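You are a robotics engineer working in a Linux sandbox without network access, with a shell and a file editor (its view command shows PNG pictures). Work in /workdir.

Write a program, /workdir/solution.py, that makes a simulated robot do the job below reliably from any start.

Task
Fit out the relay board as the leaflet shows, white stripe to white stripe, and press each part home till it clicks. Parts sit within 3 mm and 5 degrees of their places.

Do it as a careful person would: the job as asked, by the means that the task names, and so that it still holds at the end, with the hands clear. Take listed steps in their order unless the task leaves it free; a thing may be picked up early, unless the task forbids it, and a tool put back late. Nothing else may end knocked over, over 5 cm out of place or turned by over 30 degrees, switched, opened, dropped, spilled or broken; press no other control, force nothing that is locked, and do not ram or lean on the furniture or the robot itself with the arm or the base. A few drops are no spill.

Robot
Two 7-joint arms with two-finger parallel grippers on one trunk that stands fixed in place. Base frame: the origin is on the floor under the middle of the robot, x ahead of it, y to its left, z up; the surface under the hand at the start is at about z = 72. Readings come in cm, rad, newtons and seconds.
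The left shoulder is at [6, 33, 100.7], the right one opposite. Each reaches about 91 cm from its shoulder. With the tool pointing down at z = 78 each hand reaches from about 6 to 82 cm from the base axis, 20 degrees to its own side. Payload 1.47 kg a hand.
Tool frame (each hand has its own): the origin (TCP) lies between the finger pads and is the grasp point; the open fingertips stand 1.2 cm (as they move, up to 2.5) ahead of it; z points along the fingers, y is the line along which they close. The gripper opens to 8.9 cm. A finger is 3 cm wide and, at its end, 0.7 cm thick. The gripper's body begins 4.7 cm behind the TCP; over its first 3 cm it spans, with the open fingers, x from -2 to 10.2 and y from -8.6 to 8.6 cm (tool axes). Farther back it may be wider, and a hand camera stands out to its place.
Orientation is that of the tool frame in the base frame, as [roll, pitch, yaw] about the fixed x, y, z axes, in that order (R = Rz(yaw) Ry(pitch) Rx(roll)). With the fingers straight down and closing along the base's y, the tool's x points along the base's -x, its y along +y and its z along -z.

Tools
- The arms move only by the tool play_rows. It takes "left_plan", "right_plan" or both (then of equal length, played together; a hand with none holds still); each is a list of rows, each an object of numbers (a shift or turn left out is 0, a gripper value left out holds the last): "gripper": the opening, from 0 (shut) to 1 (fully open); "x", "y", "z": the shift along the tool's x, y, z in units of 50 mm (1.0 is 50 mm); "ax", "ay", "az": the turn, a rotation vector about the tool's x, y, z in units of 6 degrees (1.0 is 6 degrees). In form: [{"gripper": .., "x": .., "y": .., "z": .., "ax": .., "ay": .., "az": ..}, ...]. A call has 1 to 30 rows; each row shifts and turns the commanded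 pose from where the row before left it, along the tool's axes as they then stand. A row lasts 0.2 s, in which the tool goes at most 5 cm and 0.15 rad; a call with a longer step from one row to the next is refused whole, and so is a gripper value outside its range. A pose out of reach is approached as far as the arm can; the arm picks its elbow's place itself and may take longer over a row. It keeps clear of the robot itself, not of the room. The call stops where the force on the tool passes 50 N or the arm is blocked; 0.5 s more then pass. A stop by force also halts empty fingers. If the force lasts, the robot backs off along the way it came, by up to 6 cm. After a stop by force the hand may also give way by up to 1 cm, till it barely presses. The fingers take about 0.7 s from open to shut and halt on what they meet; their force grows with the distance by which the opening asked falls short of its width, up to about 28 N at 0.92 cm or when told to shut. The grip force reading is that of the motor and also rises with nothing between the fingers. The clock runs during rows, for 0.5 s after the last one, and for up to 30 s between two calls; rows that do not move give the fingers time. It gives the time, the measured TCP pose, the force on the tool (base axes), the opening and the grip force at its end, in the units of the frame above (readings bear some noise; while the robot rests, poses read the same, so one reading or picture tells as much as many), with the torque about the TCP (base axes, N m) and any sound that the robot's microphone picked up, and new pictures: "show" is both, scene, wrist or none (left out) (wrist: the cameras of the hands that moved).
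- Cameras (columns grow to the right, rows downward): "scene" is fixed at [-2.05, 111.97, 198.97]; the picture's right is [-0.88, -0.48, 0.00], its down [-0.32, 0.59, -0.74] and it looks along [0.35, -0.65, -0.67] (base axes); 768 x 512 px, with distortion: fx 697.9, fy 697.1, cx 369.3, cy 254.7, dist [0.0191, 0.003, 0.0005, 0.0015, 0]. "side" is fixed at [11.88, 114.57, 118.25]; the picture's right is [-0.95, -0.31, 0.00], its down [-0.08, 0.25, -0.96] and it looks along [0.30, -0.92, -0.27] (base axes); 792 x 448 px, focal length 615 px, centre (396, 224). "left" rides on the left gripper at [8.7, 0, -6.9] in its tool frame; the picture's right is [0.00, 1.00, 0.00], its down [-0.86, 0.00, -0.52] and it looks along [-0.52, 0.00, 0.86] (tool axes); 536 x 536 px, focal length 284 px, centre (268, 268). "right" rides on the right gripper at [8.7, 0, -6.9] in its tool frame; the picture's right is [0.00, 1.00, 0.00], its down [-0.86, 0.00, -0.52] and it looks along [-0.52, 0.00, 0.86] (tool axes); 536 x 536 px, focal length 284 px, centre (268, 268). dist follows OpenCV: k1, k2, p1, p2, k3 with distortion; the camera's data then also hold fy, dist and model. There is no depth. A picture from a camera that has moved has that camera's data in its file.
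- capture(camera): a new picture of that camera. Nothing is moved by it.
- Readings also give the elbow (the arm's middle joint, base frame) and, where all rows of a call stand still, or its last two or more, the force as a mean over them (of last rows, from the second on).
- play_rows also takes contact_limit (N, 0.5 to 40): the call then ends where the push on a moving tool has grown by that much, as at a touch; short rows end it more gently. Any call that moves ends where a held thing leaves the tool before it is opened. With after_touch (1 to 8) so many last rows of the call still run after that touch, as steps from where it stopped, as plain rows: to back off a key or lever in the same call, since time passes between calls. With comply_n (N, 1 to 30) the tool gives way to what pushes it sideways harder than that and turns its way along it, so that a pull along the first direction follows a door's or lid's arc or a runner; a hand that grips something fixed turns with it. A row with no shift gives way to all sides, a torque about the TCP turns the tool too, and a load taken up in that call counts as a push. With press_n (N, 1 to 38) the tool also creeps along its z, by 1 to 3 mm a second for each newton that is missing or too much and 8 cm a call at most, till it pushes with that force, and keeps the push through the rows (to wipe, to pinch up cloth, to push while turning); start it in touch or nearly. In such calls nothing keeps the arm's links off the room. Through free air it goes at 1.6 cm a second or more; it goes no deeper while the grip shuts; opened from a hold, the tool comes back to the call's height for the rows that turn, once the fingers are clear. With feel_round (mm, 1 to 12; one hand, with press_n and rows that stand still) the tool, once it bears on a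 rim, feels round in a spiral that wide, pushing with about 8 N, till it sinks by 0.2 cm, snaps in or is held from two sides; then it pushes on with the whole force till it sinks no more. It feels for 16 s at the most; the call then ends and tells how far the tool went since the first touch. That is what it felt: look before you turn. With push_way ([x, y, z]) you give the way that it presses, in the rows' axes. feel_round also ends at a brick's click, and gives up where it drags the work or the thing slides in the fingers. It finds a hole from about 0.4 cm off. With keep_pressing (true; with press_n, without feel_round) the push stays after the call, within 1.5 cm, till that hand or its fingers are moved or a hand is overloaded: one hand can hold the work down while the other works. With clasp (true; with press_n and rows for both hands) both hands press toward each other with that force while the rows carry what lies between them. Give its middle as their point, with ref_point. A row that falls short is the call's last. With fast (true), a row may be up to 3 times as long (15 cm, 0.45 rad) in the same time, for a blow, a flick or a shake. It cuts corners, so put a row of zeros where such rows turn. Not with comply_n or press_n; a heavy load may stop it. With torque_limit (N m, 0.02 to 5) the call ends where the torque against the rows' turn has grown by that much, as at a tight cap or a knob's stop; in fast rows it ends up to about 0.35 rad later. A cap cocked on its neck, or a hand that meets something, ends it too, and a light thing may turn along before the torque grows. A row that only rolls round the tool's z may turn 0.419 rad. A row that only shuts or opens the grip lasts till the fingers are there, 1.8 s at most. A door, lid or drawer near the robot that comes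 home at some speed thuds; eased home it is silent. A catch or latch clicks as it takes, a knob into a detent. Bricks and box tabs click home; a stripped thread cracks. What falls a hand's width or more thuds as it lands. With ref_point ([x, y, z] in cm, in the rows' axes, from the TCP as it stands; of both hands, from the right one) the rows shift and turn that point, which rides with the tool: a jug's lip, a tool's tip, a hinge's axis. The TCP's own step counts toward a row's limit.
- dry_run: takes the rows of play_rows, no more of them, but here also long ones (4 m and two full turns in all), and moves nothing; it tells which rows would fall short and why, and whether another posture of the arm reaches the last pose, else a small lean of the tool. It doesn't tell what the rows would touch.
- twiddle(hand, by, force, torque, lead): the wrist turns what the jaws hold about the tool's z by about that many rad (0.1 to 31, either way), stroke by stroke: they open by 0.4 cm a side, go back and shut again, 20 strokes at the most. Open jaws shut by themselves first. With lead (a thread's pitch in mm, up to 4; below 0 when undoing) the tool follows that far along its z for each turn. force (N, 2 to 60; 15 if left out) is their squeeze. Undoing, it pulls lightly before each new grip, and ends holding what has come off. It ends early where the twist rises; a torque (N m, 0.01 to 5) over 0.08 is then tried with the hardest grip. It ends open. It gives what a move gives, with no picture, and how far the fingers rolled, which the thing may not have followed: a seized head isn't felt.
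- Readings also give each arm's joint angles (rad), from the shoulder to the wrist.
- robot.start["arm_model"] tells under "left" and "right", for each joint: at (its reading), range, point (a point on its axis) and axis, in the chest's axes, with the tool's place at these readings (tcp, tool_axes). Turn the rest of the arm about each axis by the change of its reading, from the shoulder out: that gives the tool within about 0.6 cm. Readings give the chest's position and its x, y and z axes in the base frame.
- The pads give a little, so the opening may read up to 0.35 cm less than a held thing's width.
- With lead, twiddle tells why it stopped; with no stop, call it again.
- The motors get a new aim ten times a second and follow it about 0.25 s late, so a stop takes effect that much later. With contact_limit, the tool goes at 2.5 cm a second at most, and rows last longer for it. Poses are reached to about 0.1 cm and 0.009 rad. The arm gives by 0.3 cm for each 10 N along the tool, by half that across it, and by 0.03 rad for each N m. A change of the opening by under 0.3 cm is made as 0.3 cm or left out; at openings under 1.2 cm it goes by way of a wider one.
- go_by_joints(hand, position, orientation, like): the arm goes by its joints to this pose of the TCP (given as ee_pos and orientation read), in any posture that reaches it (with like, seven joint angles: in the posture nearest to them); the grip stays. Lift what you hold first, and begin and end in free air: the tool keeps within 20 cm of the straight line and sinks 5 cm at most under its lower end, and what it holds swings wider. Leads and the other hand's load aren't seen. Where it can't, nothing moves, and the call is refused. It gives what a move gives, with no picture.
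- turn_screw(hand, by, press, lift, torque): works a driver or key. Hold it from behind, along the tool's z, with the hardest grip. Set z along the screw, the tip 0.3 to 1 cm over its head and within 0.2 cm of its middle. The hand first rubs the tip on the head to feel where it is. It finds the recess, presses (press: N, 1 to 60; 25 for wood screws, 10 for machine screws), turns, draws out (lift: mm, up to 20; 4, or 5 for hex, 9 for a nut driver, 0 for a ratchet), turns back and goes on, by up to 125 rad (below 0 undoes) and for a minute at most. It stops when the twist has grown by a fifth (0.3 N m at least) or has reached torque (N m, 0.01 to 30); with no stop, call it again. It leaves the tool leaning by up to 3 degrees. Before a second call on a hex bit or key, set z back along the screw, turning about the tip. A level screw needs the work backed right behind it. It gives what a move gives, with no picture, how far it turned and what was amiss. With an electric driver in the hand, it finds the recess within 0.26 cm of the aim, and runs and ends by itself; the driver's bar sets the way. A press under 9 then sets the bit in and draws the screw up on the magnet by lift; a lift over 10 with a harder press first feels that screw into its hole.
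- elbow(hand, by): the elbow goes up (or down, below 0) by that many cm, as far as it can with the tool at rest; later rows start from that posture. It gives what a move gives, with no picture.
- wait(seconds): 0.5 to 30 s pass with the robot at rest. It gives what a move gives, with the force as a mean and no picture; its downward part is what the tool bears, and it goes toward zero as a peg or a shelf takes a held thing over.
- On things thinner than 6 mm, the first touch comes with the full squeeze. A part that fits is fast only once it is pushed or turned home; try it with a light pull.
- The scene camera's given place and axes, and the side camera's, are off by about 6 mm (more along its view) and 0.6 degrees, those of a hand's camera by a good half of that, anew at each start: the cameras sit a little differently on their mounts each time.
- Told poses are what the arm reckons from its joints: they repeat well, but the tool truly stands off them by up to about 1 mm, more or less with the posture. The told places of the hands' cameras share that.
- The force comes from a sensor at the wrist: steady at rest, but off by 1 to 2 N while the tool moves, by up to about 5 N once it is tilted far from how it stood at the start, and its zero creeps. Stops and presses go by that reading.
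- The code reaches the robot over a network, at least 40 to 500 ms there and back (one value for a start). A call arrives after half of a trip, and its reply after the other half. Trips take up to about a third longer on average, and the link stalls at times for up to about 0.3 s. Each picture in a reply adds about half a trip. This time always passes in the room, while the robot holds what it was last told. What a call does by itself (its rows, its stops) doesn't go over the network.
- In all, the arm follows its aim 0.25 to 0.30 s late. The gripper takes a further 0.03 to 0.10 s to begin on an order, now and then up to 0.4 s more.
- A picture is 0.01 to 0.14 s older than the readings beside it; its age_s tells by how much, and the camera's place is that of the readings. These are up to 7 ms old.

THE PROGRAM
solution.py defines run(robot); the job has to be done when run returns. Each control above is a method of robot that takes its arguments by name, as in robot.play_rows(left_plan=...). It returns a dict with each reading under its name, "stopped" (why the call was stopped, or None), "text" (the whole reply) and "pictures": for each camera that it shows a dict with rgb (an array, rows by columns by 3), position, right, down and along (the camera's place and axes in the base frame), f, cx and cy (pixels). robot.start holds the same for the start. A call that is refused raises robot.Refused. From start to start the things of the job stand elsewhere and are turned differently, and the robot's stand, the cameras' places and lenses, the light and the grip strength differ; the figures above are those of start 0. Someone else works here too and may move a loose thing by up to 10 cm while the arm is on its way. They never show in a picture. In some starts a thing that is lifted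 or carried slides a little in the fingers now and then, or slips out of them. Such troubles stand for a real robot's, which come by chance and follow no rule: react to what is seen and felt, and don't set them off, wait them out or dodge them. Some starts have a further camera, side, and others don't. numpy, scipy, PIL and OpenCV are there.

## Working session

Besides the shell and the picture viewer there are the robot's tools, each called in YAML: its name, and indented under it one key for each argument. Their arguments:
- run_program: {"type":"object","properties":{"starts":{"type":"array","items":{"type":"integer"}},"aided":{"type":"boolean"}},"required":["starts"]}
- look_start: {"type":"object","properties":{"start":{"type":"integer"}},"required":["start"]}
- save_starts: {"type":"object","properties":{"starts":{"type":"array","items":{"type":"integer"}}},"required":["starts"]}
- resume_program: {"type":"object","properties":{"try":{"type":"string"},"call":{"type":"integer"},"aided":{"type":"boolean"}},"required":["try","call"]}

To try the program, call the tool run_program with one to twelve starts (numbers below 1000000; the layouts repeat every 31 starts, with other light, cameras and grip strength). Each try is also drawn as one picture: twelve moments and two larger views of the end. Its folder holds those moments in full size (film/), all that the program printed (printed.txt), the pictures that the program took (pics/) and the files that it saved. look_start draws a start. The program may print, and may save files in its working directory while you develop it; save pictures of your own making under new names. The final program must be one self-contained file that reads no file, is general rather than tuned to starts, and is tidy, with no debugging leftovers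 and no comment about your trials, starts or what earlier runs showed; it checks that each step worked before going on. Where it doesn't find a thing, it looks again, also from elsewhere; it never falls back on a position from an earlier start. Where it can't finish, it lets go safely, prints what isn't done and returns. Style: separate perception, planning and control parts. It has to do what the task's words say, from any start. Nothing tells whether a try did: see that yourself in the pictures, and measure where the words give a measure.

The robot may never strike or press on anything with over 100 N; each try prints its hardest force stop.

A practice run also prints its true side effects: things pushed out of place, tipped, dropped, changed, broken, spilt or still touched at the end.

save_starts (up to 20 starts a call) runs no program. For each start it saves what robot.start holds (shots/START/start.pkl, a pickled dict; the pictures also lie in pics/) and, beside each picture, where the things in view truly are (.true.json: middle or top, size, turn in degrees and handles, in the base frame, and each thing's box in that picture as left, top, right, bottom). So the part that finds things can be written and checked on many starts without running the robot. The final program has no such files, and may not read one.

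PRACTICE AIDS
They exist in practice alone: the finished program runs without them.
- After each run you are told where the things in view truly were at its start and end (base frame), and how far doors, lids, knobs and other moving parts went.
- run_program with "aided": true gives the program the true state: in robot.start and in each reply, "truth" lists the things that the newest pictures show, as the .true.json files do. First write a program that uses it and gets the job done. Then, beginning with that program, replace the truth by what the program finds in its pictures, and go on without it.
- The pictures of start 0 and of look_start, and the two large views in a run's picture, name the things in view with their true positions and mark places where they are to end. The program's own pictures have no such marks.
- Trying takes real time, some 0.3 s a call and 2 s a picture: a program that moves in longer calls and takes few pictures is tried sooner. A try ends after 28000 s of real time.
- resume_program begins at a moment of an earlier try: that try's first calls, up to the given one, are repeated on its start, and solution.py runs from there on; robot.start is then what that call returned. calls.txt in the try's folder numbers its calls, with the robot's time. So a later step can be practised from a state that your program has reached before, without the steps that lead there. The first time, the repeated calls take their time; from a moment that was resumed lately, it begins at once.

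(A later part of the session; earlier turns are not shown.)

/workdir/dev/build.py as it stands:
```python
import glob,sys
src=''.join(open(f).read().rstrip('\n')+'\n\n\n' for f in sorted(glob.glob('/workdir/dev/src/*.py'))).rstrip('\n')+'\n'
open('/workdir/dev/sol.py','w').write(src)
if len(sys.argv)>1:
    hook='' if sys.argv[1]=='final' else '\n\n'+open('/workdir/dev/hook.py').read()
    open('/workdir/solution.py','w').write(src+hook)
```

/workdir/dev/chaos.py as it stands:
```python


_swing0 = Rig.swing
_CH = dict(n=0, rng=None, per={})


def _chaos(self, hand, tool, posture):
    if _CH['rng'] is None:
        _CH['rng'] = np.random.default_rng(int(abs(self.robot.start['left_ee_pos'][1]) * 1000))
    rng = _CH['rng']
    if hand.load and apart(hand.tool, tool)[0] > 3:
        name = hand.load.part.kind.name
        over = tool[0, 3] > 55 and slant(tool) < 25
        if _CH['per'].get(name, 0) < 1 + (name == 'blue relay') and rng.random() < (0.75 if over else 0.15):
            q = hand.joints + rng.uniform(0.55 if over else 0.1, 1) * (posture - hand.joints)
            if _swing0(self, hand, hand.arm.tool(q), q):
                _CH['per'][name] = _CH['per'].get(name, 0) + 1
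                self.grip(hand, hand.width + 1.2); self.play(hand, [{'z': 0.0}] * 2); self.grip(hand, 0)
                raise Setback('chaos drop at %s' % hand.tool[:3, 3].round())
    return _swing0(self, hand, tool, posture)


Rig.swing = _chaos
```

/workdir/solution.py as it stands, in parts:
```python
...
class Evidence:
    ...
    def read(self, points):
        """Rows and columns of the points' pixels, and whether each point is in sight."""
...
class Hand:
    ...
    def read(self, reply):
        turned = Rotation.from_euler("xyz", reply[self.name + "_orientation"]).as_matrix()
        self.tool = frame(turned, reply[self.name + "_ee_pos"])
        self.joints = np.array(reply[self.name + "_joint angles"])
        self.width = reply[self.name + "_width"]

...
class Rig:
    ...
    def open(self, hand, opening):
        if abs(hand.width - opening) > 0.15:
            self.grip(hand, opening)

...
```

```bash
cd /workdir/dev; python build.py dev; cat chaos.py >> ../solution.py; python -c "import ast;ast.parse(open('/workdir/solution.py').read())"
```

```text
(no output)
```

run_program:
  starts: [12401,12406,12412,12418,12427]
  aided: true

```text
start 12401: the program ran to its end; ended at 1139 s after 524 calls; force stops 0; side effects: none; picture: runs/030_start12401/film.png
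truly, at the start (base frame, cm): red relay middle [68.9, -17.9, 73.4], turned -8.0 degrees; blue relay middle [65.2, 11.3, 73.9], turned 90.0 degrees; blue relay middle [70.2, 13.2, 73.5], turned 82.0 degrees; blue relay middle [63.8, -38.2, 73.4], turned 52.0 degrees; terminal block middle [45.9, -2.4, 72.7], turned 65.0 degrees; yellow fuse middle [70.6, 2.8, 72.8], turned 121.0 degrees; large capacitor middle [61.4, -17.2, 73.5], turned -84.0 degrees; right parts holder middle [58.0, -24.5, 72.8], turned -90.0 degrees; left parts holder middle [58.0, 20.5, 72.8], turned -90.0 degrees
truly, at the end (base frame, cm): red relay middle [64.5, 6.1, 75.5], turned -90.0 degrees; blue relay middle [64.5, -10.0, 75.5], turned -90.0 degrees; blue relay middle [64.5, 0.7, 75.5], turned -90.0 degrees; blue relay middle [64.5, -4.6, 75.5], turned -90.0 degrees; terminal block middle [57.9, 4.8, 75.2], turned -89.0 degrees; yellow fuse middle [57.9, -2.0, 75.2], turned 90.0 degrees; large capacitor middle [57.9, -8.8, 76.1], turned -90.0 degrees; new coil middle [56.5, 42.5, 74.5], turned -65.0 degrees; right parts holder middle [58.0, -24.5, 72.8], turned -90.0 degrees; left parts holder middle [58.0, 20.5, 72.8], turned -90.0 degrees
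MAIN: chaos drop at [47. -2. 83.]
COIL 1: the fingers missed the blue relay
COIL 1: chaos drop at [57. -2. 85.]
COIL 1: chaos drop at [61.  2. 85.]
COIL 1: something lies in the way at COIL 1
24 V IN: chaos drop at [54.  3. 84.]
FUSE: chaos drop at [43.  0. 82.]
4700 uF: chaos drop at [55. -7. 85.]
All parts are pressed home.

start 12406: the program ran to its end; ended at 1445 s after 619 calls; force stops 0; side effects: rb can on the floor; picture: runs/030_start12406/film.png
truly, at the start (base frame, cm): red relay middle [71.0, -21.9, 73.4], turned 19.0 degrees; blue relay middle [71.8, 13.1, 73.4], turned 121.0 degrees; blue relay middle [42.4, 4.2, 73.4], turned 9.0 degrees; blue relay middle [42.2, -15.6, 73.4], turned -74.0 degrees; terminal block middle [48.6, -0.8, 72.7], turned -26.0 degrees; yellow fuse middle [40.6, 20.2, 72.5], turned 126.0 degrees; large capacitor middle [56.9, -25.8, 73.9], turned -78.0 degrees; right parts holder middle [58.0, -34.5, 72.8], turned -90.0 degrees; left parts holder middle [58.0, 10.5, 72.8], turned -90.0 degrees; new coil middle [56.5, 32.5, 74.5], turned -65.0 degrees; leaflet middle [88.0, -11.0, 85.3], turned -90.0 degrees
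truly, at the end (base frame, cm): red relay middle [64.6, -3.9, 75.5], turned -90.0 degrees; blue relay middle [64.5, -20.1, 75.5], turned -90.0 degrees; blue relay middle [64.5, -9.3, 75.5], turned -90.0 degrees; blue relay middle [64.5, -14.6, 75.5], turned -90.0 degrees; terminal block middle [57.9, -5.2, 75.2], turned -90.0 degrees; yellow fuse middle [57.9, -12.0, 75.2], turned -90.0 degrees; large capacitor middle [55.2, -2.0, 1.5], turned 119.0 degrees; new coil middle [56.5, 32.5, 74.5], turned -65.0 degrees; right parts holder middle [58.0, -34.5, 72.8], turned -90.0 degrees; star knob middle [56.2, 55.0, 80.3], turned -90.0 degrees; coil clamp middle [61.5, 55.0, 79.9], turned -90.0 degrees; burnt coil middle [61.5, 55.0, 76.1], turned -90.0 degrees; left parts holder middle [58.0, 10.5, 72.8], turned -90.0 degrees; star knob middle [66.8, 55.0, 80.3], turned -90.0 degrees
MAIN: chaos drop at [ 66. -17.  83.]
COIL 1: chaos drop at [63. -8. 84.]
COIL 1: chaos drop at [52. -5. 87.]
24 V IN: chaos drop at [45.  1. 82.]
FUSE: chaos drop at [51. -6. 84.]
4700 uF: there is no way to pass the capacitor on
4700 uF: chaos drop at [ 52. -10.  84.]
4700 uF: the capacitor is nowhere to be seen
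4700 uF: the capacitor is nowhere to be seen
Not done: capacitor into 4700 uF

start 12412: the program ran to its end; ended at 878 s after 402 calls; force stops 0; side effects: none; picture: runs/030_start12412/film.png
truly, at the start (base frame, cm): red relay middle [69.0, -15.2, 73.8], turned -69.0 degrees; blue relay middle [42.7, 19.9, 73.4], turned -91.0 degrees; blue relay middle [43.8, 6.1, 73.4], turned -114.0 degrees; blue relay middle [56.4, 2.6, 73.4], turned 75.0 degrees; terminal block middle [50.3, 19.2, 72.7], turned -9.0 degrees; yellow fuse middle [51.0, 13.3, 72.5], turned -32.0 degrees; large capacitor middle [50.1, -6.7, 73.5], turned 94.0 degrees; right parts holder middle [63.0, -24.5, 72.8], turned -90.0 degrees; left parts holder middle [63.0, 20.5, 72.8], turned -90.0 degrees; new coil middle [61.5, 42.5, 74.5], turned -65.0 degrees
truly, at the end (base frame, cm): red relay middle [69.5, 6.1, 75.5], turned -90.0 degrees; blue relay middle [69.5, 0.7, 75.5], turned -90.0 degrees; blue relay middle [69.5, -4.7, 75.5], turned -90.0 degrees; blue relay middle [69.5, -10.1, 75.5], turned -90.0 degrees; terminal block middle [62.9, 4.8, 75.2], turned -90.0 degrees; yellow fuse middle [62.9, -2.0, 75.2], turned -90.0 degrees; large capacitor middle [62.9, -8.8, 76.1], turned -90.0 degrees; new coil middle [61.5, 42.5, 74.5], turned -65.0 degrees; right parts holder middle [63.0, -24.5, 72.8], turned -90.0 degrees; left parts holder middle [63.0, 20.5, 72.8], turned -90.0 degrees; star knob middle [61.2, 65.0, 80.3], turned -90.0 degrees
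COIL 1: chaos drop at [62. -3. 85.]
COIL 1: the blue relay has moved
COIL 2: chaos drop at [62.  1. 85.]
24 V IN: chaos drop at [63.  5. 84.]
24 V IN: the terminal block has moved
All parts are pressed home.

start 12418: the program ran to its end; ended at 1421 s after 617 calls; force stops 0; side effects: none; picture: runs/030_start12418/film.png
truly, at the start (base frame, cm): red relay middle [59.8, -15.3, 73.8], turned -123.0 degrees; blue relay middle [40.1, 11.7, 73.4], turned 132.0 degrees; blue relay middle [46.5, 4.5, 73.4], turned -175.0 degrees; blue relay middle [62.9, -35.6, 73.4], turned 154.0 degrees; terminal block middle [48.0, -5.7, 72.7], turned -145.0 degrees; yellow fuse middle [60.4, 10.6, 73.0], turned -177.0 degrees; large capacitor middle [46.2, -25.5, 73.5], turned -53.0 degrees; right parts holder middle [58.0, -24.5, 72.8], turned -90.0 degrees; left parts holder middle [58.0, 20.5, 72.8], turned -90.0 degrees
truly, at the end (base frame, cm): red relay middle [64.5, 6.1, 75.5], turned -90.0 degrees; blue relay middle [64.5, 0.7, 75.5], turned -90.0 degrees; blue relay middle [64.5, -4.7, 75.5], turned -90.0 degrees; blue relay middle [64.5, -10.1, 75.5], turned -90.0 degrees; terminal block middle [57.9, 4.8, 75.2], turned -90.0 degrees; yellow fuse middle [44.9, 6.1, 72.5], turned -50.0 degrees; large capacitor middle [44.6, -48.5, 73.5], turned -91.0 degrees; new coil middle [56.5, 42.5, 74.5], turned -65.0 degrees; right parts holder middle [58.0, -24.5, 72.8], turned -90.0 degrees; left parts holder middle [58.0, 20.5, 72.8], turned -90.0 degrees; star knob middle [56.2, 65.0, 80.3], turned -90.0 degrees; coil clamp middle [61.5, 65.0, 79.9], turned -90.0 degrees
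part), 3)
  File "solution.py", line 1064, in best_views
    rays = unit(np.array([view.eye for view in views]) - place)
                ~~~~~~~~~~~~~~~~~~~~~~~~~~~~~~~~~~~~~~~^~~~~~~
ValueError: operands could not be broadcast together with shapes (0,) (3,) 

CRASH ~~~~~~~~~^^^^^^^^^^^^^^^^^^^^^^^^^^^^
  File "solution.py", line 1230, in check_parts
    chosen = best_views(views, part.place, self.known(part), 3)
  File "solution.py", line 1064, in best_views
    rays = unit(np.array([view.eye for view in views]) - place)
                ~~~~~~~~~~~~~~~~~~~~~~~~~~~~~~~~~~~~~~~^~~~~~~
ValueError: operands could not be broadcast together with shapes (0,) (3,) 

CRASH ~~~~~~~~~^^^^^^^^^^^^^^^^^^^^^^^^^^^^
  File "solution.py", line 1230, in check_parts
    chosen = best_views(views, part.place, self.known(part), 3)
  File "solution.py", line 1064, in best_views
    rays = unit(np.array([view.eye for view in views]) - place)
                ~~~~~~~~~~~~~~~~~~~~~~~~~~~~~~~~~~~~~~~^~~~~~~
ValueError: operands could not be broadcast together with shapes (0,) (3,) 

4700 uF: operands could not be broadcast together with shapes (0,) (3,) 
CRASH ~~~~~~~~~^^^^^^^^^^^^^^^^^^^^^^^^^^^^
  File "solution.py", line 1230, in check_parts
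    chosen = best_views(views, part.place, self.known(part), 3)
  File "solution.py", line 1064, in best_views
    rays = unit(np.array([view.eye for view in views]) - place)
                ~~~~~~~~~~~~~~~~~~~~~~~~~~~~~~~~~~~~~~~^~~~~~~
ValueError: operands could not be broadcast together with shapes (0,) (3,) 

CRASH ~~~~~~~~~^^^^^^^^^^^^^^^^^^^^^^^^^^^^
  File "solution.py", line 1230, in check_parts
    chosen = best_views(views, part.place, self.known(part), 3)
  File "solution.py", line 1064, in best_views
    rays = unit(np.array([view.eye for view in views]) - place)
                ~~~~~~~~~~~~~~~~~~~~~~~~~~~~~~~~~~~~~~~^~~~~~~
ValueError: operands could not be broadcast together with shapes (0,) (3,) 

CRASH ~~~~~~~~~^^^^^^^^^^^^^^^^^^^^^^^^^^^^
  File "solution.py", line 1230, in check_parts
    chosen = best_views(views, part.place, self.known(part), 3)
  File "solution.py", line 1064, in best_views
    rays = unit(np.array([view.eye for view in views]) - place)
                ~~~~~~~~~~~~~~~~~~~~~~~~~~~~~~~~~~~~~~~^~~~~~~
ValueError: operands could not be broadcast together with shapes (0,) (3,) 

4700 uF: operands could not be broadcast together with shapes (0,) (3,) 
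Not done: fuse into FUSE
Not done: capacitor into 4700 uF

start 12427: the program ran to its end; ended at 1076 s after 473 calls; force stops 0; side effects: none; picture: runs/030_start12427/film.png
truly, at the start (base frame, cm): red relay middle [59.6, -37.6, 73.4], turned 37.0 degrees; blue relay middle [69.4, 22.1, 73.4], turned -93.0 degrees; blue relay middle [52.3, 7.3, 73.6], turned -179.0 degrees; blue relay middle [45.6, 5.8, 73.4], turned 92.0 degrees; terminal block middle [58.1, 12.1, 73.0], turned 59.0 degrees; yellow fuse middle [68.4, 15.1, 72.5], turned 119.0 degrees; large capacitor middle [49.2, -10.0, 73.5], turned -79.0 degrees; right parts holder middle [58.0, -24.5, 72.8], turned -90.0 degrees; left parts holder middle [58.0, 20.5, 72.8], turned -90.0 degrees; new coil middle [56.5, 42.5, 74.5], turned -65.0 degrees
truly, at the end (base frame, cm): red relay middle [64.5, 6.1, 75.5], turned -90.0 degrees; blue relay middle [64.5, -10.1, 75.5], turned -90.0 degrees; blue relay middle [64.5, -4.7, 75.5], turned -90.0 degrees; blue relay middle [64.5, 0.7, 75.5], turned -90.0 degrees; terminal block middle [57.9, 4.8, 75.2], turned -90.0 degrees; yellow fuse middle [57.9, -2.0, 75.2], turned 90.0 degrees; large capacitor middle [57.9, -8.8, 76.1], turned -91.0 degrees; new coil middle [56.5, 42.5, 74.5], turned -65.0 degrees; right parts holder middle [58.0, -24.5, 72.8], turned -90.0 degrees; left parts holder middle [58.0, 20.5, 72.8], turned -90.0 degrees
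COIL 1: chaos drop at [58.  3. 85.]
COIL 2: chaos drop at [47.  5. 82.]
24 V IN: the fingers missed the terminal block
24 V IN: the fingers missed the terminal block
24 V IN: the terminal block slipped out of the left hand
24 V IN: the terminal block isn't where it was
FUSE: chaos drop at [66. 13. 83.]
4700 uF: chaos drop at [50. -4. 84.]
All parts are pressed home.
```

```bash
cd /workdir/dev; grep -n "SETBACK\|CRASH\|REFUSED" ../runs/030_start12418/log.txt | cut -c1-200 | head -40; grep -v CRASH ../runs/030_start12418/printed.txt | grep "^[A-Z0-9]" | head -30
```

```text
68: 63  146.7     < SETBACK insert chaos drop at [62.  4. 85.]
69: 63  146.7   < SETBACK attempt chaos drop at [62.  4. 85.]
177:132  289.5     < SETBACK insert chaos drop at [55. -2. 85.]
178:132  289.5   < SETBACK attempt chaos drop at [55. -2. 85.]
227:165  357.6     < SETBACK insert chaos drop at [63.  0. 85.]
228:165  357.6   < SETBACK attempt chaos drop at [63.  0. 85.]
435:298  653.8     < SETBACK insert chaos drop at [52.  2. 83.]
436:298  653.8   < SETBACK attempt chaos drop at [52.  2. 83.]
534:363  786.4     < SETBACK insert chaos drop at [51.  1. 85.]
535:363  786.4   < SETBACK attempt chaos drop at [51.  1. 85.]
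602:449  974.3     < SETBACK search the fuse is nowhere to be seen
603:449  974.3   < SETBACK attempt the fuse is nowhere to be seen
643:475 1029.9     < SETBACK insert chaos drop at [56. -9. 85.]
644:475 1029.9   < SETBACK attempt chaos drop at [56. -9. 85.]
674:493 1078.7       < SETBACK present the capacitor slipped out of the right hand
675:493 1078.7     < SETBACK pass_on the capacitor slipped out of the right hand
676:493 1078.7   < SETBACK attempt the capacitor slipped out of the right hand
720:529 1176.1       < CRASH Traceback (most recent call last):
733:529 1176.1     < CRASH Traceback (most recent call last):
750:529 1176.1   < CRASH Traceback (most recent call last):
776:529 1176.1       < CRASH Traceback (most recent call last):
789:529 1176.1     < CRASH Traceback (most recent call last):
806:529 1176.1   < CRASH Traceback (most recent call last):
832:529 1176.1       < CRASH Traceback (most recent call last):
845:529 1176.1     < CRASH Traceback (most recent call last):
862:529 1176.1   < CRASH Traceback (most recent call last):
888:529 1176.1       < CRASH Traceback (most recent call last):
901:529 1176.1     < CRASH Traceback (most recent call last):
918:529 1176.1   < CRASH Traceback (most recent call last):
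944:529 1176.1       < CRASH Traceback (most recent call last):
957:529 1176.1     < CRASH Traceback (most recent call last):
974:529 1176.1   < CRASH Traceback (most recent call last):
1000:529 1176.1       < CRASH Traceback (most recent call last):
1013:529 1176.1     < CRASH Traceback (most recent call last):
1030:529 1176.1   < CRASH Traceback (most recent call last):
1056:529 1176.1       < CRASH Traceback (most recent call last):
1069:529 1176.1     < CRASH Traceback (most recent call last):
1086:529 1176.1   < CRASH Traceback (most recent call last):
1112:529 1176.1       < CRASH Traceback (most recent call last):
1125:529 1176.1     < CRASH Traceback (most recent call last):
MAIN: chaos drop at [62.  4. 85.]
COIL 1: chaos drop at [55. -2. 85.]
COIL 1: chaos drop at [63.  0. 85.]
24 V IN: chaos drop at [52.  2. 83.]
FUSE: chaos drop at [51.  1. 85.]
FUSE: the fuse is nowhere to be seen
4700 uF: chaos drop at [56. -9. 85.]
4700 uF: the capacitor slipped out of the right hand
ValueError: operands could not be broadcast together with shapes (0,) (3,) 
ValueError: operands could not be broadcast together with shapes (0,) (3,) 
ValueError: operands could not be broadcast together with shapes (0,) (3,) 
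4700 uF: operands could not be broadcast together with shapes (0,) (3,) 
ValueError: operands could not be broadcast together with shapes (0,) (3,) 
ValueError: operands could not be broadcast together with shapes (0,) (3,) 
ValueError: operands could not be broadcast together with shapes (0,) (3,) 
4700 uF: operands could not be broadcast together with shapes (0,) (3,) 
ValueError: operands could not be broadcast together with shapes (0,) (3,) 
ValueError: operands could not be broadcast together with shapes (0,) (3,) 
ValueError: operands could not be broadcast together with shapes (0,) (3,) 
4700 uF: operands could not be broadcast together with shapes (0,) (3,) 
ValueError: operands could not be broadcast together with shapes (0,) (3,) 
ValueError: operands could not be broadcast together with shapes (0,) (3,) 
ValueError: operands could not be broadcast together with shapes (0,) (3,) 
4700 uF: operands could not be broadcast together with shapes (0,) (3,) 
ValueError: operands could not be broadcast together with shapes (0,) (3,) 
ValueError: operands could not be broadcast together with shapes (0,) (3,) 
ValueError: operands could not be broadcast together with shapes (0,) (3,) 
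4700 uF: operands could not be broadcast together with shapes (0,) (3,) 
ValueError: operands could not be broadcast together with shapes (0,) (3,) 
ValueError: operands could not be broadcast together with shapes (0,) (3,) 
```

```bash
cd /workdir/dev; cat src/g_arm.py; sed -n 1,60p src/e_parts.py
```

```text
# ======================================================================================
# Planning: the arms
# ======================================================================================

SHOULDER = np.array([6.0, 33.0, 0.0])
UPPER_ARM = np.array([5.25, 0, 29.3])
FOREARM = np.array([-7.75, 0, 34.25])
WRIST = np.array([-7.6, 0, 24.68])
LOWEST = np.array([-3.0, -1.9, -3.0, 0.55, -3.0, 0.12, -2.98])
HIGHEST = np.array([3.0, 1.9, 3.0, 2.85, 3.0, 2.7, 2.98])
SWIVELS = np.arange(-75, 76, 7.5)
# Balls that cover the left arm: the joint that each rides on, its middle there and its radius.
BALLS = np.array([(1, 0, -8, 0, 6), (1, 0, -5, 9, 5.4), (1, 0, 0, 18, 5), (2, 0, 0, -6, 5),
                  (3, 0, 0, 0, 5.5), (3, 0, 8, 0, 5.6), (3, -4, 6, 6, 5), (3, -7.75, 1, 14, 5),
                  (4, 0, 0, -15, 4.8), (4, 0, -4, -8, 4.8), (4, 0, -7.5, 0, 4.8), (5, 0, 0, 0, 4.6),
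                  (6, 0, 0, -10, 4.6), (6, 0, 0, -4, 4.6), (6, 0, 0, 2, 4.6)])
FLANGE = np.array([-1, -1, 1])


def zyz_angles(rotation, sign):
    return np.stack([np.arctan2(sign * rotation[..., 1, 2], sign * rotation[..., 0, 2]),
                     sign * np.arccos(np.clip(rotation[..., 2, 2], -1, 1)),
                     np.arctan2(sign * rotation[..., 2, 1], -sign * rotation[..., 2, 0])], -1)


def square_to(v, axis):
    return unit(v - (v * axis).sum(-1, keepdims=True) * axis)


def corner(a, b, opposite):
    """The angle between two sides of a triangle."""
    return np.arccos(np.clip((a * a + b * b - opposite * opposite) / (2 * a * b), -1, 1))


class Arm:
    """The kinematics of one arm; the right one mirrors the left."""

    def __init__(self, side, chest):
        self.side = side
        self.shoulder = np.array(chest) + SHOULDER * [1, side, 1]
        self.signs = np.resize([-side, 1], 7)

    def links(self, joints):
        """Rotations and origins of the seven links."""
        angles, rotations, rotation = np.asarray(joints) * self.signs, [], np.eye(3)
        for j in range(7):
            a, b = (0, 1) if j % 2 == 0 else (2, 0)
            step = np.tile(np.eye(3), angles.shape[:-1] + (1, 1))
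            step[..., a, a] = step[..., b, b] = np.cos(angles[..., j])
            step[..., b, a], step[..., a, b] = np.sin(angles[..., j]), -np.sin(angles[..., j])
            rotation = rotation @ step
            rotations.append(rotation)
        shoulder = self.shoulder + 0 * angles[..., :3]
        elbow = shoulder + rotations[2] @ UPPER_ARM
        wrist = elbow + rotations[3] @ FOREARM
        return rotations, [shoulder, shoulder, shoulder + rotations[2] @ (UPPER_ARM * Z), elbow,
                           wrist, wrist, wrist + rotations[5] @ (WRIST - 15 * Z)]

    def tool(self, joints):
        rotations, origins = self.links(joints)
        return frame(rotations[6] * FLANGE, origins[5] + rotations[5] @ WRIST)

    def balls(self, joints):
        rotations, origins = self.links(joints)
        middles = BALLS[:, 1:4] * [1, self.side, 1]
        return np.stack([origins[j] + rotations[j] @ middle
                         for j, middle in zip(BALLS[:, 0].astype(int), middles)], -2)

    def follow(self, joints, tool):
        """The postures after a straight move of the tool, in which the joints turn the least."""
        for share in (1 / 5, 1 / 4, 1 / 3, 1 / 2, 1, 1):
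            (rotations, origins), now = self.links(joints), self.tool(joints)
            axes = np.stack([self.signs[j] * rotations[j][..., 2 - j % 2] for j in range(7)], -2)
            levers = now[..., None, :3, 3] - np.stack(origins, -2)
            effects = np.concatenate([np.cross(axes, levers), axes], -1)
            askew = np.cross(now[..., :3, :3], tool[:3, :3], axis=-2).sum(-1) / 2
            due = np.concatenate([tool[:3, 3] - now[..., :3, 3], askew], -1)
            joints = joints + share * (due[..., None] * np.linalg.pinv(effects)).sum(-2)
        return joints

    def holds(self, joints, tools):
        """Which postures are within the joints' ranges and put the tool at its pose."""
        there = np.abs(self.tool(joints) - tools).max((-2, -1)) < 0.01
        return there & ((joints > LOWEST) & (joints < HIGHEST)).all(-1)

    def solve(self, tools):
        """For each tool pose, a posture for every swivel and shoulder bend, and which are valid."""
        tip, pointing = tools[:, None, :3, 3], tools[:, None, :3, 2]
        swivel = np.radians(SWIVELS)[:, None]
        upper, fore = np.linalg.norm(UPPER_ARM), np.linalg.norm(FOREARM)
        to_wrist = tip - WRIST[2] * pointing - self.shoulder + 0 * swivel
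        offset = -square_to(to_wrist, pointing)
        for _ in range(30):
            length = np.linalg.norm(to_wrist - WRIST[0] * offset, axis=-1, keepdims=True)
            line = (to_wrist - WRIST[0] * offset) / length
            up = square_to(Z, line)
            out = np.cos(swivel) * up + np.sin(swivel) * self.side * np.cross(up, line)
            rise = corner(upper, length, fore) + np.arctan2(UPPER_ARM[0], UPPER_ARM[2])
            fall = corner(fore, length, upper) + np.arctan2(-FOREARM[0], FOREARM[2])
            fore_axis = np.cos(fall) * line - np.sin(fall) * out
            offset = unit(0.3 * offset - 0.7 * square_to(fore_axis, pointing))
        hinge = np.cross(out, line)
        upper_link, fore_link = (np.stack([np.cross(hinge, axis), hinge, axis], -1) for axis in
                                 (np.cos(rise) * line + np.sin(rise) * out, fore_axis))
        wrist = zyz_angles(np.swapaxes(fore_link, -1, -2) @ (tools[:, None, :3, :3] * FLANGE), 1)
        joints = np.concatenate([np.dstack([zyz_angles(upper_link, sign), rise + fall, wrist])
                                 for sign in (1, -1)], 1) * self.signs
        return joints, self.holds(joints, tools[:, None])
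# ======================================================================================
# Perception: the parts
# ======================================================================================

SURFACES = ("table", "grey", "pcb", "socket", "holder", "clutter", "hand", "part")
PLAIN_STRIPE = 0.15
COLOUR_BINS = (np.array([-1.5, -2.0, 1.5]), np.array([0.03, 0.03, 0.12]), (100, 100, 36))


class Evidence:
    """What a picture's pixels say for something standing in front of the known things."""

    def __init__(self, view, known, table, place=None, radius=7.0):
        self.view, self.low, high = view, np.zeros(2, int), view.size
        if place is not None:
            middle = view.project(place)
            reach = radius * view.focal / np.linalg.norm(place - view.eye)
            self.low = np.clip(middle - reach, 0, view.size - 8).astype(int)
            high = np.clip(middle + reach, self.low + 8, view.size).astype(int)
        self.window = window = np.s_[self.low[1]:high[1], self.low[0]:high[0]]
        pixels = np.stack(np.meshgrid(*map(np.arange, self.low, high)), -1)
        rays = np.dstack([(pixels - view.centre) / view.focal, np.ones(pixels.shape[:2])])
        rays = rays @ view.pose[:3, :3].T
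        self.depth = (view.eye[2] - table) / np.maximum(-rays[..., 2], 1e-3)
        surface = np.zeros(self.depth.shape, int)
        for box in known + view.hands:
            covered = np.nonzero(view.silhouette([box])[window])
            depth = cast(view.eye, rays[covered], box)
            nearer = depth < self.depth[covered]
            covered = covered[0][nearer], covered[1][nearer]
            self.depth[covered], surface[covered] = depth[nearer], SURFACES.index(box.paint)
        self.colours = view.colours()[window]
        self.novelty = np.zeros(surface.shape, np.float32)
        for index in np.unique(surface):
            self.novelty[surface == index] = rarity(self.colours[surface == index])

    def support(self, paint):
        """From -1 where a pixel isn't of this paint to 1 where it is and the background isn't."""
        return likeness(self.colours, paint) * (1 + self.novelty) - 1

    def edges(self):
        """Each pixel's edge as a vector up to 1 long, at twice the angle of the edge's run."""
        image = blurred(self.view.raw[self.window].astype(np.float32), 0.8)
        down, across = np.gradient(image, axis=(0, 1)) / (3 + 0.04 * image.mean(2, keepdims=True))
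        field = ((down - 1j * across) ** 2).sum(2) / (1 + (down ** 2 + across ** 2).sum(2))
        return ndimage.gaussian_filter(field, 1.0)

    def read(self, points):
        """Rows and columns of the points' pixels, and whether each point is in sight."""
        seen = carry(inverse(self.view.pose), points)
        pixels = np.rint(self.view.pixels(seen) - self.low).astype(int)
        kept = np.clip(pixels, 0, np.array(self.depth.shape[::-1]) - 1)
        at = kept[..., 1], kept[..., 0]
        in_front = (seen[..., 2] > 2) & (seen[..., 2] < self.depth[at] + 0.4)
        return at, in_front & (kept == pixels).all(-1)


def rarity(colours):
    """Near 1 for the colours that few of the given ones share."""
    low, step, shape = COLOUR_BINS
```

```bash
cd /workdir/dev; sed -n 515,735p ../runs/030_start12418/log.txt | cut -c1-210
```

```text
348  758.1       > present left 
349  762.9         . go_b l [45.01  2.85 82.42] F [ 0.  0. -0.] w 2.92 dq 0.02  
350  764.3         . play r [ 36.01 -32.99  97.99] F [-1. -0.  0.] w 8.88   
351  766.4         . go_b r [45.01 -5.5  88.61] F [-1. -0.  0.] w 8.88 dq 0.08  
351  766.4       < present Pass(roll 90 lean 0) cpu 0.3
353  766.4         near fuse 2v [44.96 -0.02 82.1 ] sup 0.71 merit 1.84 True err [-0.03 -0.07 -0.03] dyaw 91 tilt 39.7 (true 39)
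353  766.4         load moved [0.05 0.04 0.09] [-0.75 -0.08 -0.  ] err [-0.02 -0.02 -0.01] dyaw 90 tilt 40.1 (true 39)
354  769.3       . play r [45.02 -5.52 88.64] F [-1. -0.  0.] w 2.44   
355  772.4       . play r [44.99 -1.68 84.12] F [-0. -0.  0.] w 2.44 {'contact_limit': 6}  
356  774.0       . play r [44.99 -1.7  84.12] F [-0. -0.  1.] w 1.15   
357  775.1       . play l [45.01  2.86 82.42] F [ 0.  0. -0.] w 3.99   
358  776.2       . play l [44.93  7.09 86.59] F [ 0.  1. -0.] w 3.99   
358  776.2     < pass_on right cpu 1.2
358  776.2     > insert right FUSE
359  778.8       . go_b l [35.96 33.04 98.02] F [ 0.  0. -0.] w 3.99 dq 0.04  
360  782.8       . go_b r [50.8   0.95 84.5 ] F [-1. -0.  0.] w 1.11 dq 0.02  
361  783.9       . play r [50.8   0.96 84.51] F [-1. -0.  0.] w 2.31   
362  785.0       . play r [50.79  0.96 84.51] F [-1. -0.  0.] w 2.31   
363  786.4       . play r [50.79  0.96 84.51] F [-1. -0.  0.] w 0.0   
363  786.4     < SETBACK insert chaos drop at [51.  1. 85.]
363  786.4   < SETBACK attempt chaos drop at [51.  1. 85.]
363  786.4   > recover
363  786.4   < recover  cpu 0.0
363  786.4   > attempt fuse FUSE
363  786.4     > search fuse 
364  789.4       . go_b r [ 36.04 -33.    98.  ] F [-0. -0.  0.] w 0.0 dq 0.04  
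365  790.7       . play l [35.99 33.01 98.01] F [ 0.  0. -0.] w 8.88   
366  797.2       . go_b l [49.64  0.98 94.41] F [ 0.  1. -0.] w 8.88 dq 0.03  
368  803.3       . go_b l [54.78 -0.56 93.99] F [ 0.  0. -0.] w 8.88 dq 0.05  
369  803.3         anyhow fuse 2v [45.86  5.52 73.79] sup 0.29 merit 0.15 False err [ 0.55 -0.88  1.08] dyaw -86 tilt 67.5 (true 86)
370  808.0       . go_b l [54.96 -2.59 93.75] F [ 0.  0. -0.] w 8.88 dq 0.00  
371  808.0         anyhow fuse 3v [46.06  5.34 73.26] sup 0.30 merit 0.21 False err [ 0.63 -0.89  0.74] dyaw -64 tilt 87.7 (true 86)
371  808.0         anyhow fuse 3v [46.37  5.2  73.86] sup 0.35 merit 0.18 False err [ 0.99 -1.16  1.39] dyaw -79 tilt 93.9 (true 86)
372  813.6       . go_b l [36.44 18.5  99.67] F [ 0.  0. -0.] w 8.88 dq 0.01  
374  815.5       . go_b l [58.83 26.04 99.7 ] F [ 0.  0. -0.] w 8.88 dq 0.06  
376  822.3       . go_b l [61.31 21.61 97.85] F [0. 0. 0.] w 8.88 dq 0.06  
378  824.9       . go_b l [41.29  2.23 94.07] F [ 0.  0. -0.] w 8.88 dq 0.21  
380  832.4       . go_b l [61.4   1.01 92.39] F [ 0.  0. -0.] w 8.88 dq 0.04  
382  838.9       . go_b l [61.19 -0.46 88.53] F [ 0.  0. -0.] w 8.88 dq 0.01  
383  838.9         near capacitor 2v [ 45.92 -25.18  73.28] sup 0.75 merit 1.46 True err [ 0.05 -0.12 -0.23] dyaw 180 tilt 88.9 (true 90)
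383  838.9         anyhow fuse 3v [46.09  6.42 73.35] sup 0.32 merit 0.06 False err [0.84 0.74 0.76] dyaw -0 tilt 79.7 (true 86)
383  838.9         anyhow fuse 3v [45.9   6.64 73.35] sup 0.33 merit -0.01 False err [0.68 0.99 0.89] dyaw 5 tilt 94.0 (true 86)
384  844.6       . go_b l [35.97 33.01 97.98] F [ 0.  0. -0.] w 8.88 dq 0.02  
385  846.1       . play r [ 36.06 -32.98  98.  ] F [-0. -0.  1.] w 8.88   
386  852.5       . go_b r [ 36.52 -22.42  99.76] F [-1. -1.  0.] w 8.88 dq 0.03  
388  854.7       . go_b r [ 58.82 -29.98  99.69] F [-1. -0.  0.] w 8.88 dq 0.05  
390  861.5       . go_b r [ 61.31 -25.51  97.84] F [-1. -1.  1.] w 8.88 dq 0.01  
392  863.5       . go_b r [41.11 -6.1  94.06] F [-1. -1.  1.] w 8.88 dq 0.12  
394  870.1       . go_b r [61.37 -4.96 92.29] F [-0. -1.  1.] w 8.88 dq 0.03  
396  876.6       . go_b r [61.16 -3.43 88.53] F [-1. -0.  0.] w 8.88 dq 0.04  
397  876.6         near capacitor 3v [ 45.95 -24.97  73.49] sup 0.66 merit 1.36 True err [ 0.08  0.09 -0.  ] dyaw -180 tilt 90.7 (true 90)
397  876.6         anyhow fuse 3v [46.01  5.66 73.57] sup 0.38 merit 0.02 False err [ 0.7  -0.8   1.05] dyaw -92 tilt 88.3 (true 86)
397  876.6         anyhow fuse 3v [45.36 10.64 75.92] sup 0.03 merit -0.20 False err [0.98 4.35 3.43] dyaw 150 tilt 90.9 (true 86)
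398  883.0       . go_b r [ 35.92 -33.04  97.96] F [-1. -1.  1.] w 8.88 dq 0.01  
399  889.2       . go_b l [37.99  6.15 88.43] F [ 0.  0. -0.] w 8.88 dq 0.01  
401  892.0       . go_b l [37.08  6.9  88.47] F [ 0.  0. -0.] w 8.88 dq 0.07  
403  895.2       . go_b l [42.02 28.18 88.44] F [ 0. -0. -1.] w 8.88 dq 0.02  
405  897.9       . go_b l [41.12 28.88 88.39] F [ 0.  0. -0.] w 8.88 dq 0.04  
407  900.9       . go_b l [62.02 32.21 88.38] F [ 0.  0. -1.] w 8.88 dq 0.01  
409  903.6       . go_b l [61.16 32.88 88.43] F [ 0.  0. -0.] w 8.88 dq 0.03  
411  906.3       . go_b l [74.01 18.17 88.39] F [ 0.  0. -0.] w 8.88 dq 0.02  
413  909.1       . go_b l [69.92 19.65 88.03] F [ 0.  0. -0.] w 8.88 dq 0.01  
415  911.8       . go_b l [59.97 16.2  88.47] F [ 0.  0. -0.] w 8.88 dq 0.03  
417  914.5       . go_b l [59.14 16.86 88.4 ] F [ 0.  0. -1.] w 8.88 dq 0.02  
419  917.2       . go_b l [66.04  3.16 88.4 ] F [ 0.  0. -1.] w 8.88 dq 0.02  
421  920.0       . go_b l [65.11  3.91 88.47] F [ 0.  0. -0.] w 8.88 dq 0.00  
422  920.0         near capacitor 3v [ 45.96 -24.96  73.47] sup 0.67 merit 1.37 True err [ 0.09  0.1  -0.02] dyaw 179 tilt 90.6 (true 90)
422  920.0         anyhow fuse 3v [45.28  6.41 72.54] sup 0.72 merit 0.81 False err [-0.04 -0.04 -0.01] dyaw -89 tilt 85.2 (true 86)
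422  920.0         anyhow fuse 3v [45.99  6.6  73.57] sup 0.29 merit 0.16 False err [0.74 0.92 1.05] dyaw -1 tilt 88.0 (true 86)
423  930.4       . go_b l [35.99 33.02 98.01] F [ 0. -0. -1.] w 8.88 dq 0.03  
424  931.7       . go_b r [ 39.18 -21.64  98.78] F [-1. -0.  1.] w 8.88 dq 0.02  
425  933.4       . go_b r [37.19 -9.08 88.39] F [-0. -0.  0.] w 8.88 dq 0.04  
427  940.1       . go_b r [37.98 -9.78 88.39] F [-1. -0.  0.] w 8.88 dq 0.03  
429  946.0       . go_b r [ 41.14 -31.13  88.38] F [-0. -1.  0.] w 8.88 dq 0.04  
431  948.6       . go_b r [ 42.01 -31.83  88.41] F [-0. -1.  0.] w 8.88 dq 0.02  
433  950.9       . go_b r [ 52.63 -29.93  98.94] F [-0. -1.  0.] w 8.88 dq 0.02  
434  952.6       . go_b r [ 61.22 -35.18  88.36] F [-0. -1.  1.] w 8.88 dq 0.02  
436  955.3       . go_b r [ 62.01 -35.8   88.43] F [-1. -1.  1.] w 8.88 dq 0.01  
438  957.6       . go_b r [ 73.24 -21.1   88.4 ] F [-0. -0.  1.] w 8.88 dq 0.01  
440  960.3       . go_b r [ 74.02 -21.86  88.34] F [-0. -1. -0.] w 8.88 dq 0.02  
442  962.9       . go_b r [ 59.16 -19.07  88.42] F [-0. -0.  1.] w 8.88 dq 0.02  
444  965.5       . go_b r [ 59.98 -19.8   88.39] F [-0. -0.  1.] w 8.88 dq 0.01  
446  967.8       . go_b r [65.2  -6.12 88.44] F [-0. -1.  1.] w 8.88 dq 0.00  
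448  974.3       . go_b r [65.98 -6.87 88.39] F [-1. -1.  1.] w 8.88 dq 0.04  
449  974.3         near capacitor 3v [ 45.97 -24.98  73.47] sup 0.68 merit 1.37 True err [ 0.1   0.08 -0.02] dyaw -179 tilt 90.6 (true 90)
449  974.3         anyhow fuse 3v [46.09  5.58 73.5 ] sup 0.39 merit 0.25 False err [ 0.79 -0.89  1.01] dyaw -92 tilt 91.1 (true 86)
449  974.3         anyhow fuse 3v [45.54  6.57 73.16] sup 0.28 merit 0.16 False err [0.59 0.37 1.2 ] dyaw -112 tilt 168.2 (true 86)
449  974.3     < SETBACK search the fuse is nowhere to be seen
449  974.3   < SETBACK attempt the fuse is nowhere to be seen
449  974.3 < fit  cpu 27.6
449  974.3 > fit capacitor 4700 uF
449  974.3   > recover
449  974.3   < recover  cpu 0.0
449  974.3   > attempt capacitor 4700 uF
449  974.3     > pick capacitor@[ 45.97 -24.98  73.47] 
449  974.3       > inspect capacitor@[ 45.97 -24.98  73.47] right
450  985.5         . go_b r [ 46.17 -24.99  82.44] F [-0. -0.  1.] w 8.88 dq 0.03  
452  988.7         . go_b r [ 45.93 -25.14  82.41] F [-0. -0.  1.] w 8.88 dq 0.01  
453  988.7           near capacitor 2v [ 45.9  -24.95  73.46] sup 0.69 merit 1.40 True err [ 0.03  0.11 -0.04] dyaw -180 tilt 90.5 (true 90)
453  988.7           anyhow capacitor 2v [ 45.9  -24.95  73.46] sup 0.69 merit 1.40 True err [ 0.03  0.11 -0.04] dyaw -180 tilt 90.5 (true 90)
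453  988.7       < inspect  cpu 0.8
454  991.3       . play r [ 45.93 -25.14  82.41] F [-0. -1.  1.] w 4.2   
455  994.9       . go_b r [ 47.72 -25.32  80.86] F [-1. -1.  1.] w 4.2 dq 0.04  
457  998.3       . play r [ 46.99 -25.93  74.92] F [-0. -0.  1.] w 4.2 {'contact_limit': 6}  
458  999.7       . play r [ 46.95 -25.94  74.93] F [-1. -0.  1.] w 2.92   
459 1001.0       . play r [ 46.99 -25.95  76.39] F [-0. -1.  0.] w 2.92 {'contact_limit': 12}  
460 1002.1       . play r [ 46.93 -25.98  81.85] F [-0. -0. -0.] w 2.92   
460 1002.1     < pick Pick(right pass slant 9 spare 1.20) cpu 1.6
460 1002.1     > pass_on right 
460 1002.1       > present right 
461 1005.0         . go_b r [44.97 -2.03 81.97] F [-1. -1.  0.] w 2.92 dq 0.03  
462 1009.4         . go_b l [45.03  6.24 88.26] F [ 0.  0. -0.] w 8.88 dq 0.01  
462 1009.4       < present Pass(roll 0 lean 0) cpu 0.3
464 1009.4         near capacitor 2v [44.9  -0.11 81.95] sup 0.54 merit 0.53 False err [-0.11  0.01  0.06] dyaw 167 tilt 44.5 (true 45)
464 1009.4         load moved [-0.08 -0.1  -0.09] [ 0.36  0.11 -0.53] err [-0.11 -0.01  0.06] dyaw 166 tilt 44.7 (true 45)
465 1012.4       . play l [44.99  6.26 88.29] F [ 0. -0. -1.] w 4.24   
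466 1015.6       . play l [44.87  1.89 83.95] F [ 0. -0. -1.] w 4.24 {'contact_limit': 6}  
467 1016.9       . play l [44.82  1.92 83.95] F [ 0.  0. -0.] w 3.0   
468 1018.0       . play r [45.02 -2.05 82.03] F [-1. -1.  1.] w 3.99   
469 1019.2       . play r [44.98 -6.29 86.24] F [-1. -1.  1.] w 3.99   
469 1019.2     < pass_on left cpu 1.4
469 1019.2     > insert left 4700 uF
470 1021.9       . go_b r [ 42.02 -33.02 103.  ] F [-1. -1.  1.] w 3.99 dq 0.02  
471 1023.1       . go_b r [ 36.03 -32.97  98.02] F [-1. -1.  1.] w 3.99 dq 0.02  
472 1025.8       . go_b l [56.4  -8.75 85.21] F [ 0.  0. -1.] w 3.0 dq 0.01  
473 1026.9       . play l [56.4  -8.75 85.25] F [ 0.  0. -0.] w 4.16   
474 1028.0       . play l [56.39 -8.75 85.24] F [ 0.  0. -1.] w 4.16   
475 1029.9       . play l [56.39 -8.75 85.24] F [ 0. -0. -0.] w 0.0   
475 1029.9     < SETBACK insert chaos drop at [56. -9. 85.]
475 1029.9   < SETBACK attempt chaos drop at [56. -9. 85.]
475 1029.9   > recover
475 1029.9   < recover  cpu 0.0
475 1029.9   > attempt capacitor 4700 uF
475 1029.9     > search capacitor 
476 1033.0       . go_b l [35.95 33.01 98.03] F [ 0.  0. -0.] w 0.0 dq 0.00  
477 1034.3       . play r [ 36.03 -32.96  97.99] F [-0. -1.  1.] w 8.88   
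478 1040.8       . go_b r [55.34 -8.75 94.43] F [-1. -1.  0.] w 8.88 dq 0.02  
480 1047.0       . go_b r [60.68 -7.91 94.  ] F [-0. -1.  1.] w 8.88 dq 0.04  
481 1047.0         anyhow fuse 2v [46.72  5.14 73.96] sup 0.37 merit 0.12 False err [ 1.46 -1.35  1.31] dyaw -96 tilt 74.8 (true 86)
481 1047.0         anyhow fuse 2v [48.79  2.52 76.84] sup 0.21 merit -0.14 False err [ 3.38 -3.38  4.45] dyaw -29 tilt 101.8 (true 86)
481 1047.0         anyhow capacitor 2v [ 58.86 -20.19  74.95] sup 0.63 merit 1.27 True err [ 0.01 -0.02 -0.16] dyaw -91 tilt 89.0 (true 90)
481 1047.0     < search  cpu 2.3
481 1047.0     > pick capacitor@[ 58.86 -20.19  74.95] 
481 1047.0       > inspect capacitor@[ 58.86 -20.19  74.95] right
482 1055.1         . go_b r [ 58.72 -20.39  83.89] F [-0. -0.  1.] w 8.88 dq 0.01  
484 1058.3         . go_b r [ 58.71 -20.01  83.92] F [-0. -1.  1.] w 8.88 dq 0.04  
485 1058.3           near capacitor 2v [ 58.82 -20.17  74.91] sup 0.63 merit 1.30 True err [-0.03  0.01 -0.19] dyaw -90 tilt 90.2 (true 90)
485 1058.3           anyhow capacitor 2v [ 58.82 -20.17  74.91] sup 0.63 merit 1.30 True err [-0.03  0.01 -0.19] dyaw -90 tilt 90.2 (true 90)
485 1058.3       < inspect  cpu 0.8
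486 1061.0       . play r [ 58.71 -20.01  83.92] F [-0. -1.  1.] w 4.2   
487 1066.1       . go_b r [ 57.34 -19.03  82.75] F [-0. -0.  1.] w 4.2 dq 0.04  
489 1069.5       . play r [ 57.29 -19.93  76.85] F [-0. -1.  0.] w 4.2 {'contact_limit': 6}  
490 1070.7       . play r [ 57.29 -19.92  76.88] F [-0. -1.  0.] w 3.0   
491 1072.2       . play r [ 57.25 -19.9   78.34] F [-0. -1.  0.] w 3.0 {'contact_limit': 12}  
492 1073.3       . play r [ 57.23 -19.9   83.76] F [-1. -1.  0.] w 3.0   
492 1073.3     < pick Pick(right pass slant 9 spare 1.20) cpu 1.7
492 1073.3     > pass_on right 
492 1073.3       > present right 
493 1078.7         . go_b r [45.4  -2.53 82.56] F [-1. -1.  1.] w 0.0 dq 0.33 stopped (right hand): the held thing left the tool; the commanded pose is now the measured 
493 1078.7       < SETBACK present the capacitor slipped out of the right hand
493 1078.7     < SETBACK pass_on the capacitor slipped out of the right hand
493 1078.7   < SETBACK attempt the capacitor slipped out of the right hand
493 1078.7   > recover
493 1078.7   < recover  cpu 0.0
493 1078.7   > attempt capacitor 4700 uF
493 1078.7     > search capacitor 
494 1080.2       . play r [45.5  -2.52 82.59] F [-1. -1.  1.] w 8.88   
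495 1084.8       . go_b r [44.27 -2.49 94.39] F [-0. -1.  1.] w 8.88 dq 0.09  
497 1090.7       . go_b r [49.54 -0.77 93.97] F [-1. -1.  0.] w 8.88 dq 0.03  
498 1090.7         anyhow fuse 2v [47.11  4.51 74.75] sup 0.20 merit -0.15 False err [ 1.71 -1.44  2.08] dyaw -33 tilt 71.9 (true 86)
498 1090.7         anyhow fuse 2v [44.88  5.   73.49] sup 0.29 merit 0.02 False err [-0.55 -1.    0.86] dyaw -39 tilt 76.6 (true 86)
499 1096.3       . go_b r [49.22  1.3  93.78] F [-0. -1.  1.] w 8.88 dq 0.04  
500 1096.3         anyhow fuse 3v [45.8   5.66 73.19] sup 0.35 merit -0.14 False err [ 0.5  -0.8   0.61] dyaw -92 tilt 81.9 (true 86)
500 1096.3         anyhow fuse 3v [46.25  5.34 74.23] sup 0.33 merit -0.18 False err [ 0.92 -1.11  1.72] dyaw -88 tilt 88.6 (true 86)
500 1096.3         anyhow capacitor 2v [ 20.84 -17.57  74.98] sup 0.35 merit 0.42 False err [-23.65  31.46   1.57] dyaw 11 tilt 99.4 (true 90)
500 1096.3         anyhow capacitor 2v [ 20.03 -16.79  74.34] sup 0.32 merit 0.39 False err [-24.58  31.16   0.84] dyaw -180 tilt 89.2 (true 90)
500 1096.3         anyhow capacitor 2v [ 24.04 -14.83  77.57] sup 0.36 merit 0.42 False err [-20.43  34.2    4.17] dyaw 12 tilt 100.9 (true 90)
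501 1104.5       . go_b r [ 35.99 -33.04  98.03] F [-1. -1.  1.] w 8.88 dq 0.04  
502 1106.1       . play l [35.96 33.   98.03] F [ 0. -0. -1.] w 8.88   
503 1107.6       . go_b l [36.24 21.01 99.8 ] F [ 0.  0. -1.] w 8.88 dq 0.01  
505 1110.7       . go_b l [58.09 28.58 99.76] F [ 0. -0. -1.] w 8.88 dq 0.05  
507 1114.2       . go_b l [63.2  22.48 97.84] F [ 0.  0. -1.] w 8.88 dq 0.02  
509 1116.4       . go_b l [41.97  1.74 94.07] F [ 0.  0. -1.] w 8.88 dq 0.05  
511 1119.0       . go_b l [61.24  0.87 92.3 ] F [ 0.  0. -1.] w 8.88 dq 0.02  
513 1121.9       . go_b l [59.96  0.12 88.5 ] F [ 0.  0. -1.] w 8.88 dq 0.02  
514 1121.9         anyhow fuse 3v [44.54  5.56 74.08] sup 0.26 merit -0.37 False err [-0.31  0.    1.5 ] dyaw 46 tilt 81.8 (true 86)
514 1121.9         anyhow fuse 3v [45.99  5.67 73.63] sup 0.30 merit -0.19 False err [ 0.62 -0.72  1.12] dyaw -82 tilt 89.0 (true 86)
514 1121.9         anyhow capacitor 2v [ 19.07 -20.92  73.64] sup 0.39 merit 0.47 False err [-25.4   28.1    0.26] dyaw 13 tilt 102.7 (true 90)
514 1121.9         anyhow capacitor 3v [ 18.75 -19.82  73.35] sup 0.36 merit 0.42 False err [-25.9   29.23  -0.19] dyaw -6 tilt 86.0 (true 90)
514 1121.9         anyhow capacitor 3v [ 20.5  -16.66  74.7 ] sup 0.38 merit 0.44 False err [-23.98  32.37   1.29] dyaw 12 tilt 99.6 (true 90)
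515 1130.2       . go_b l [35.98 32.99 97.96] F [ 0.  0. -0.] w 8.88 dq 0.03  
516 1135.6       . go_b r [ 38.62 -20.93  99.75] F [-1. -1.  1.] w 8.88 dq 0.01  
518 1138.6       . go_b r [ 61.08 -28.92  99.72] F [-1. -1.  0.] w 8.88 dq 0.04  
520 1141.2       . go_b r [ 60.67 -23.59  97.82] F [-1. -1.  1.] w 8.88 dq 0.04  
522 1148.5       . go_b r [40.27 -5.67 94.11] F [-1. -1.  1.] w 8.88 dq 0.01  
524 1154.7       . go_b r [61.27 -5.1  92.35] F [-1. -1.  1.] w 8.88 dq 0.03  
526 1160.9       . go_b r [62.25 -4.01 88.6 ] F [-1. -0.  1.] w 8.88 dq 0.01  
527 1160.9         anyhow fuse 3v [44.55  6.07 74.3 ] sup 0.30 merit 0.04 False err [-0.77 -0.31  1.58] dyaw -85 tilt 66.6 (true 86)
527 1160.9         anyhow fuse 3v [44.56  6.94 73.88] sup 0.27 merit -0.36 False err [-0.01  1.2   1.12] dyaw 82 tilt 61.8 (true 86)
527 1160.9         anyhow capacitor 3v [ 44.03 -48.43  73.54] sup 0.69 merit 1.37 True err [-0.02  0.08  0.04] dyaw 89 tilt 89.7 (true 90)
527 1160.9     < search  cpu 17.4
527 1160.9     > pick capacitor@[ 44.03 -48.43  73.54] 
527 1160.9       > inspect capacitor@[ 44.03 -48.43  73.54] right
528 1174.0         . go_b r [ 41.94 -33.03 103.02] F [-1. -0.  1.] w 8.88 dq 0.02  
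529 1176.1         . go_b r [ 36.03 -32.99  97.98] F [-1. -0.  1.] w 8.88 dq 0.02  
529 1176.1       < CRASH Traceback (most recent call last):
  File "solution.py", line 2440, in g
    r = f(self, *a, **k)
  File "solution.py", line 2050, in inspect
    room.check_parts(views, [part], afresh=part)
    ~~~~~~~~~~~~~~~~^^^^^^^^^^^^^^^^^^^^^^^^^^^^
  File "solution.py", line 1230, in check_parts
    chosen = best_views(views, part.place, self.known(part), 3)
  File "solution.py", line 1064, in best_views
    rays = unit(np.array([view.eye for view in views]) - place)
                ~~~~~~~~~~~~~~~~~~~~~~~~~~~~~~~~~~~~~~~^~~~~~~
ValueError: operands could not be broadcast together with shapes (0,) (3,) 

529 1176.1     < CRASH Traceback (most recent call last):
  File "solution.py", line 2440, in g
    r = f(self, *a, **k)
```

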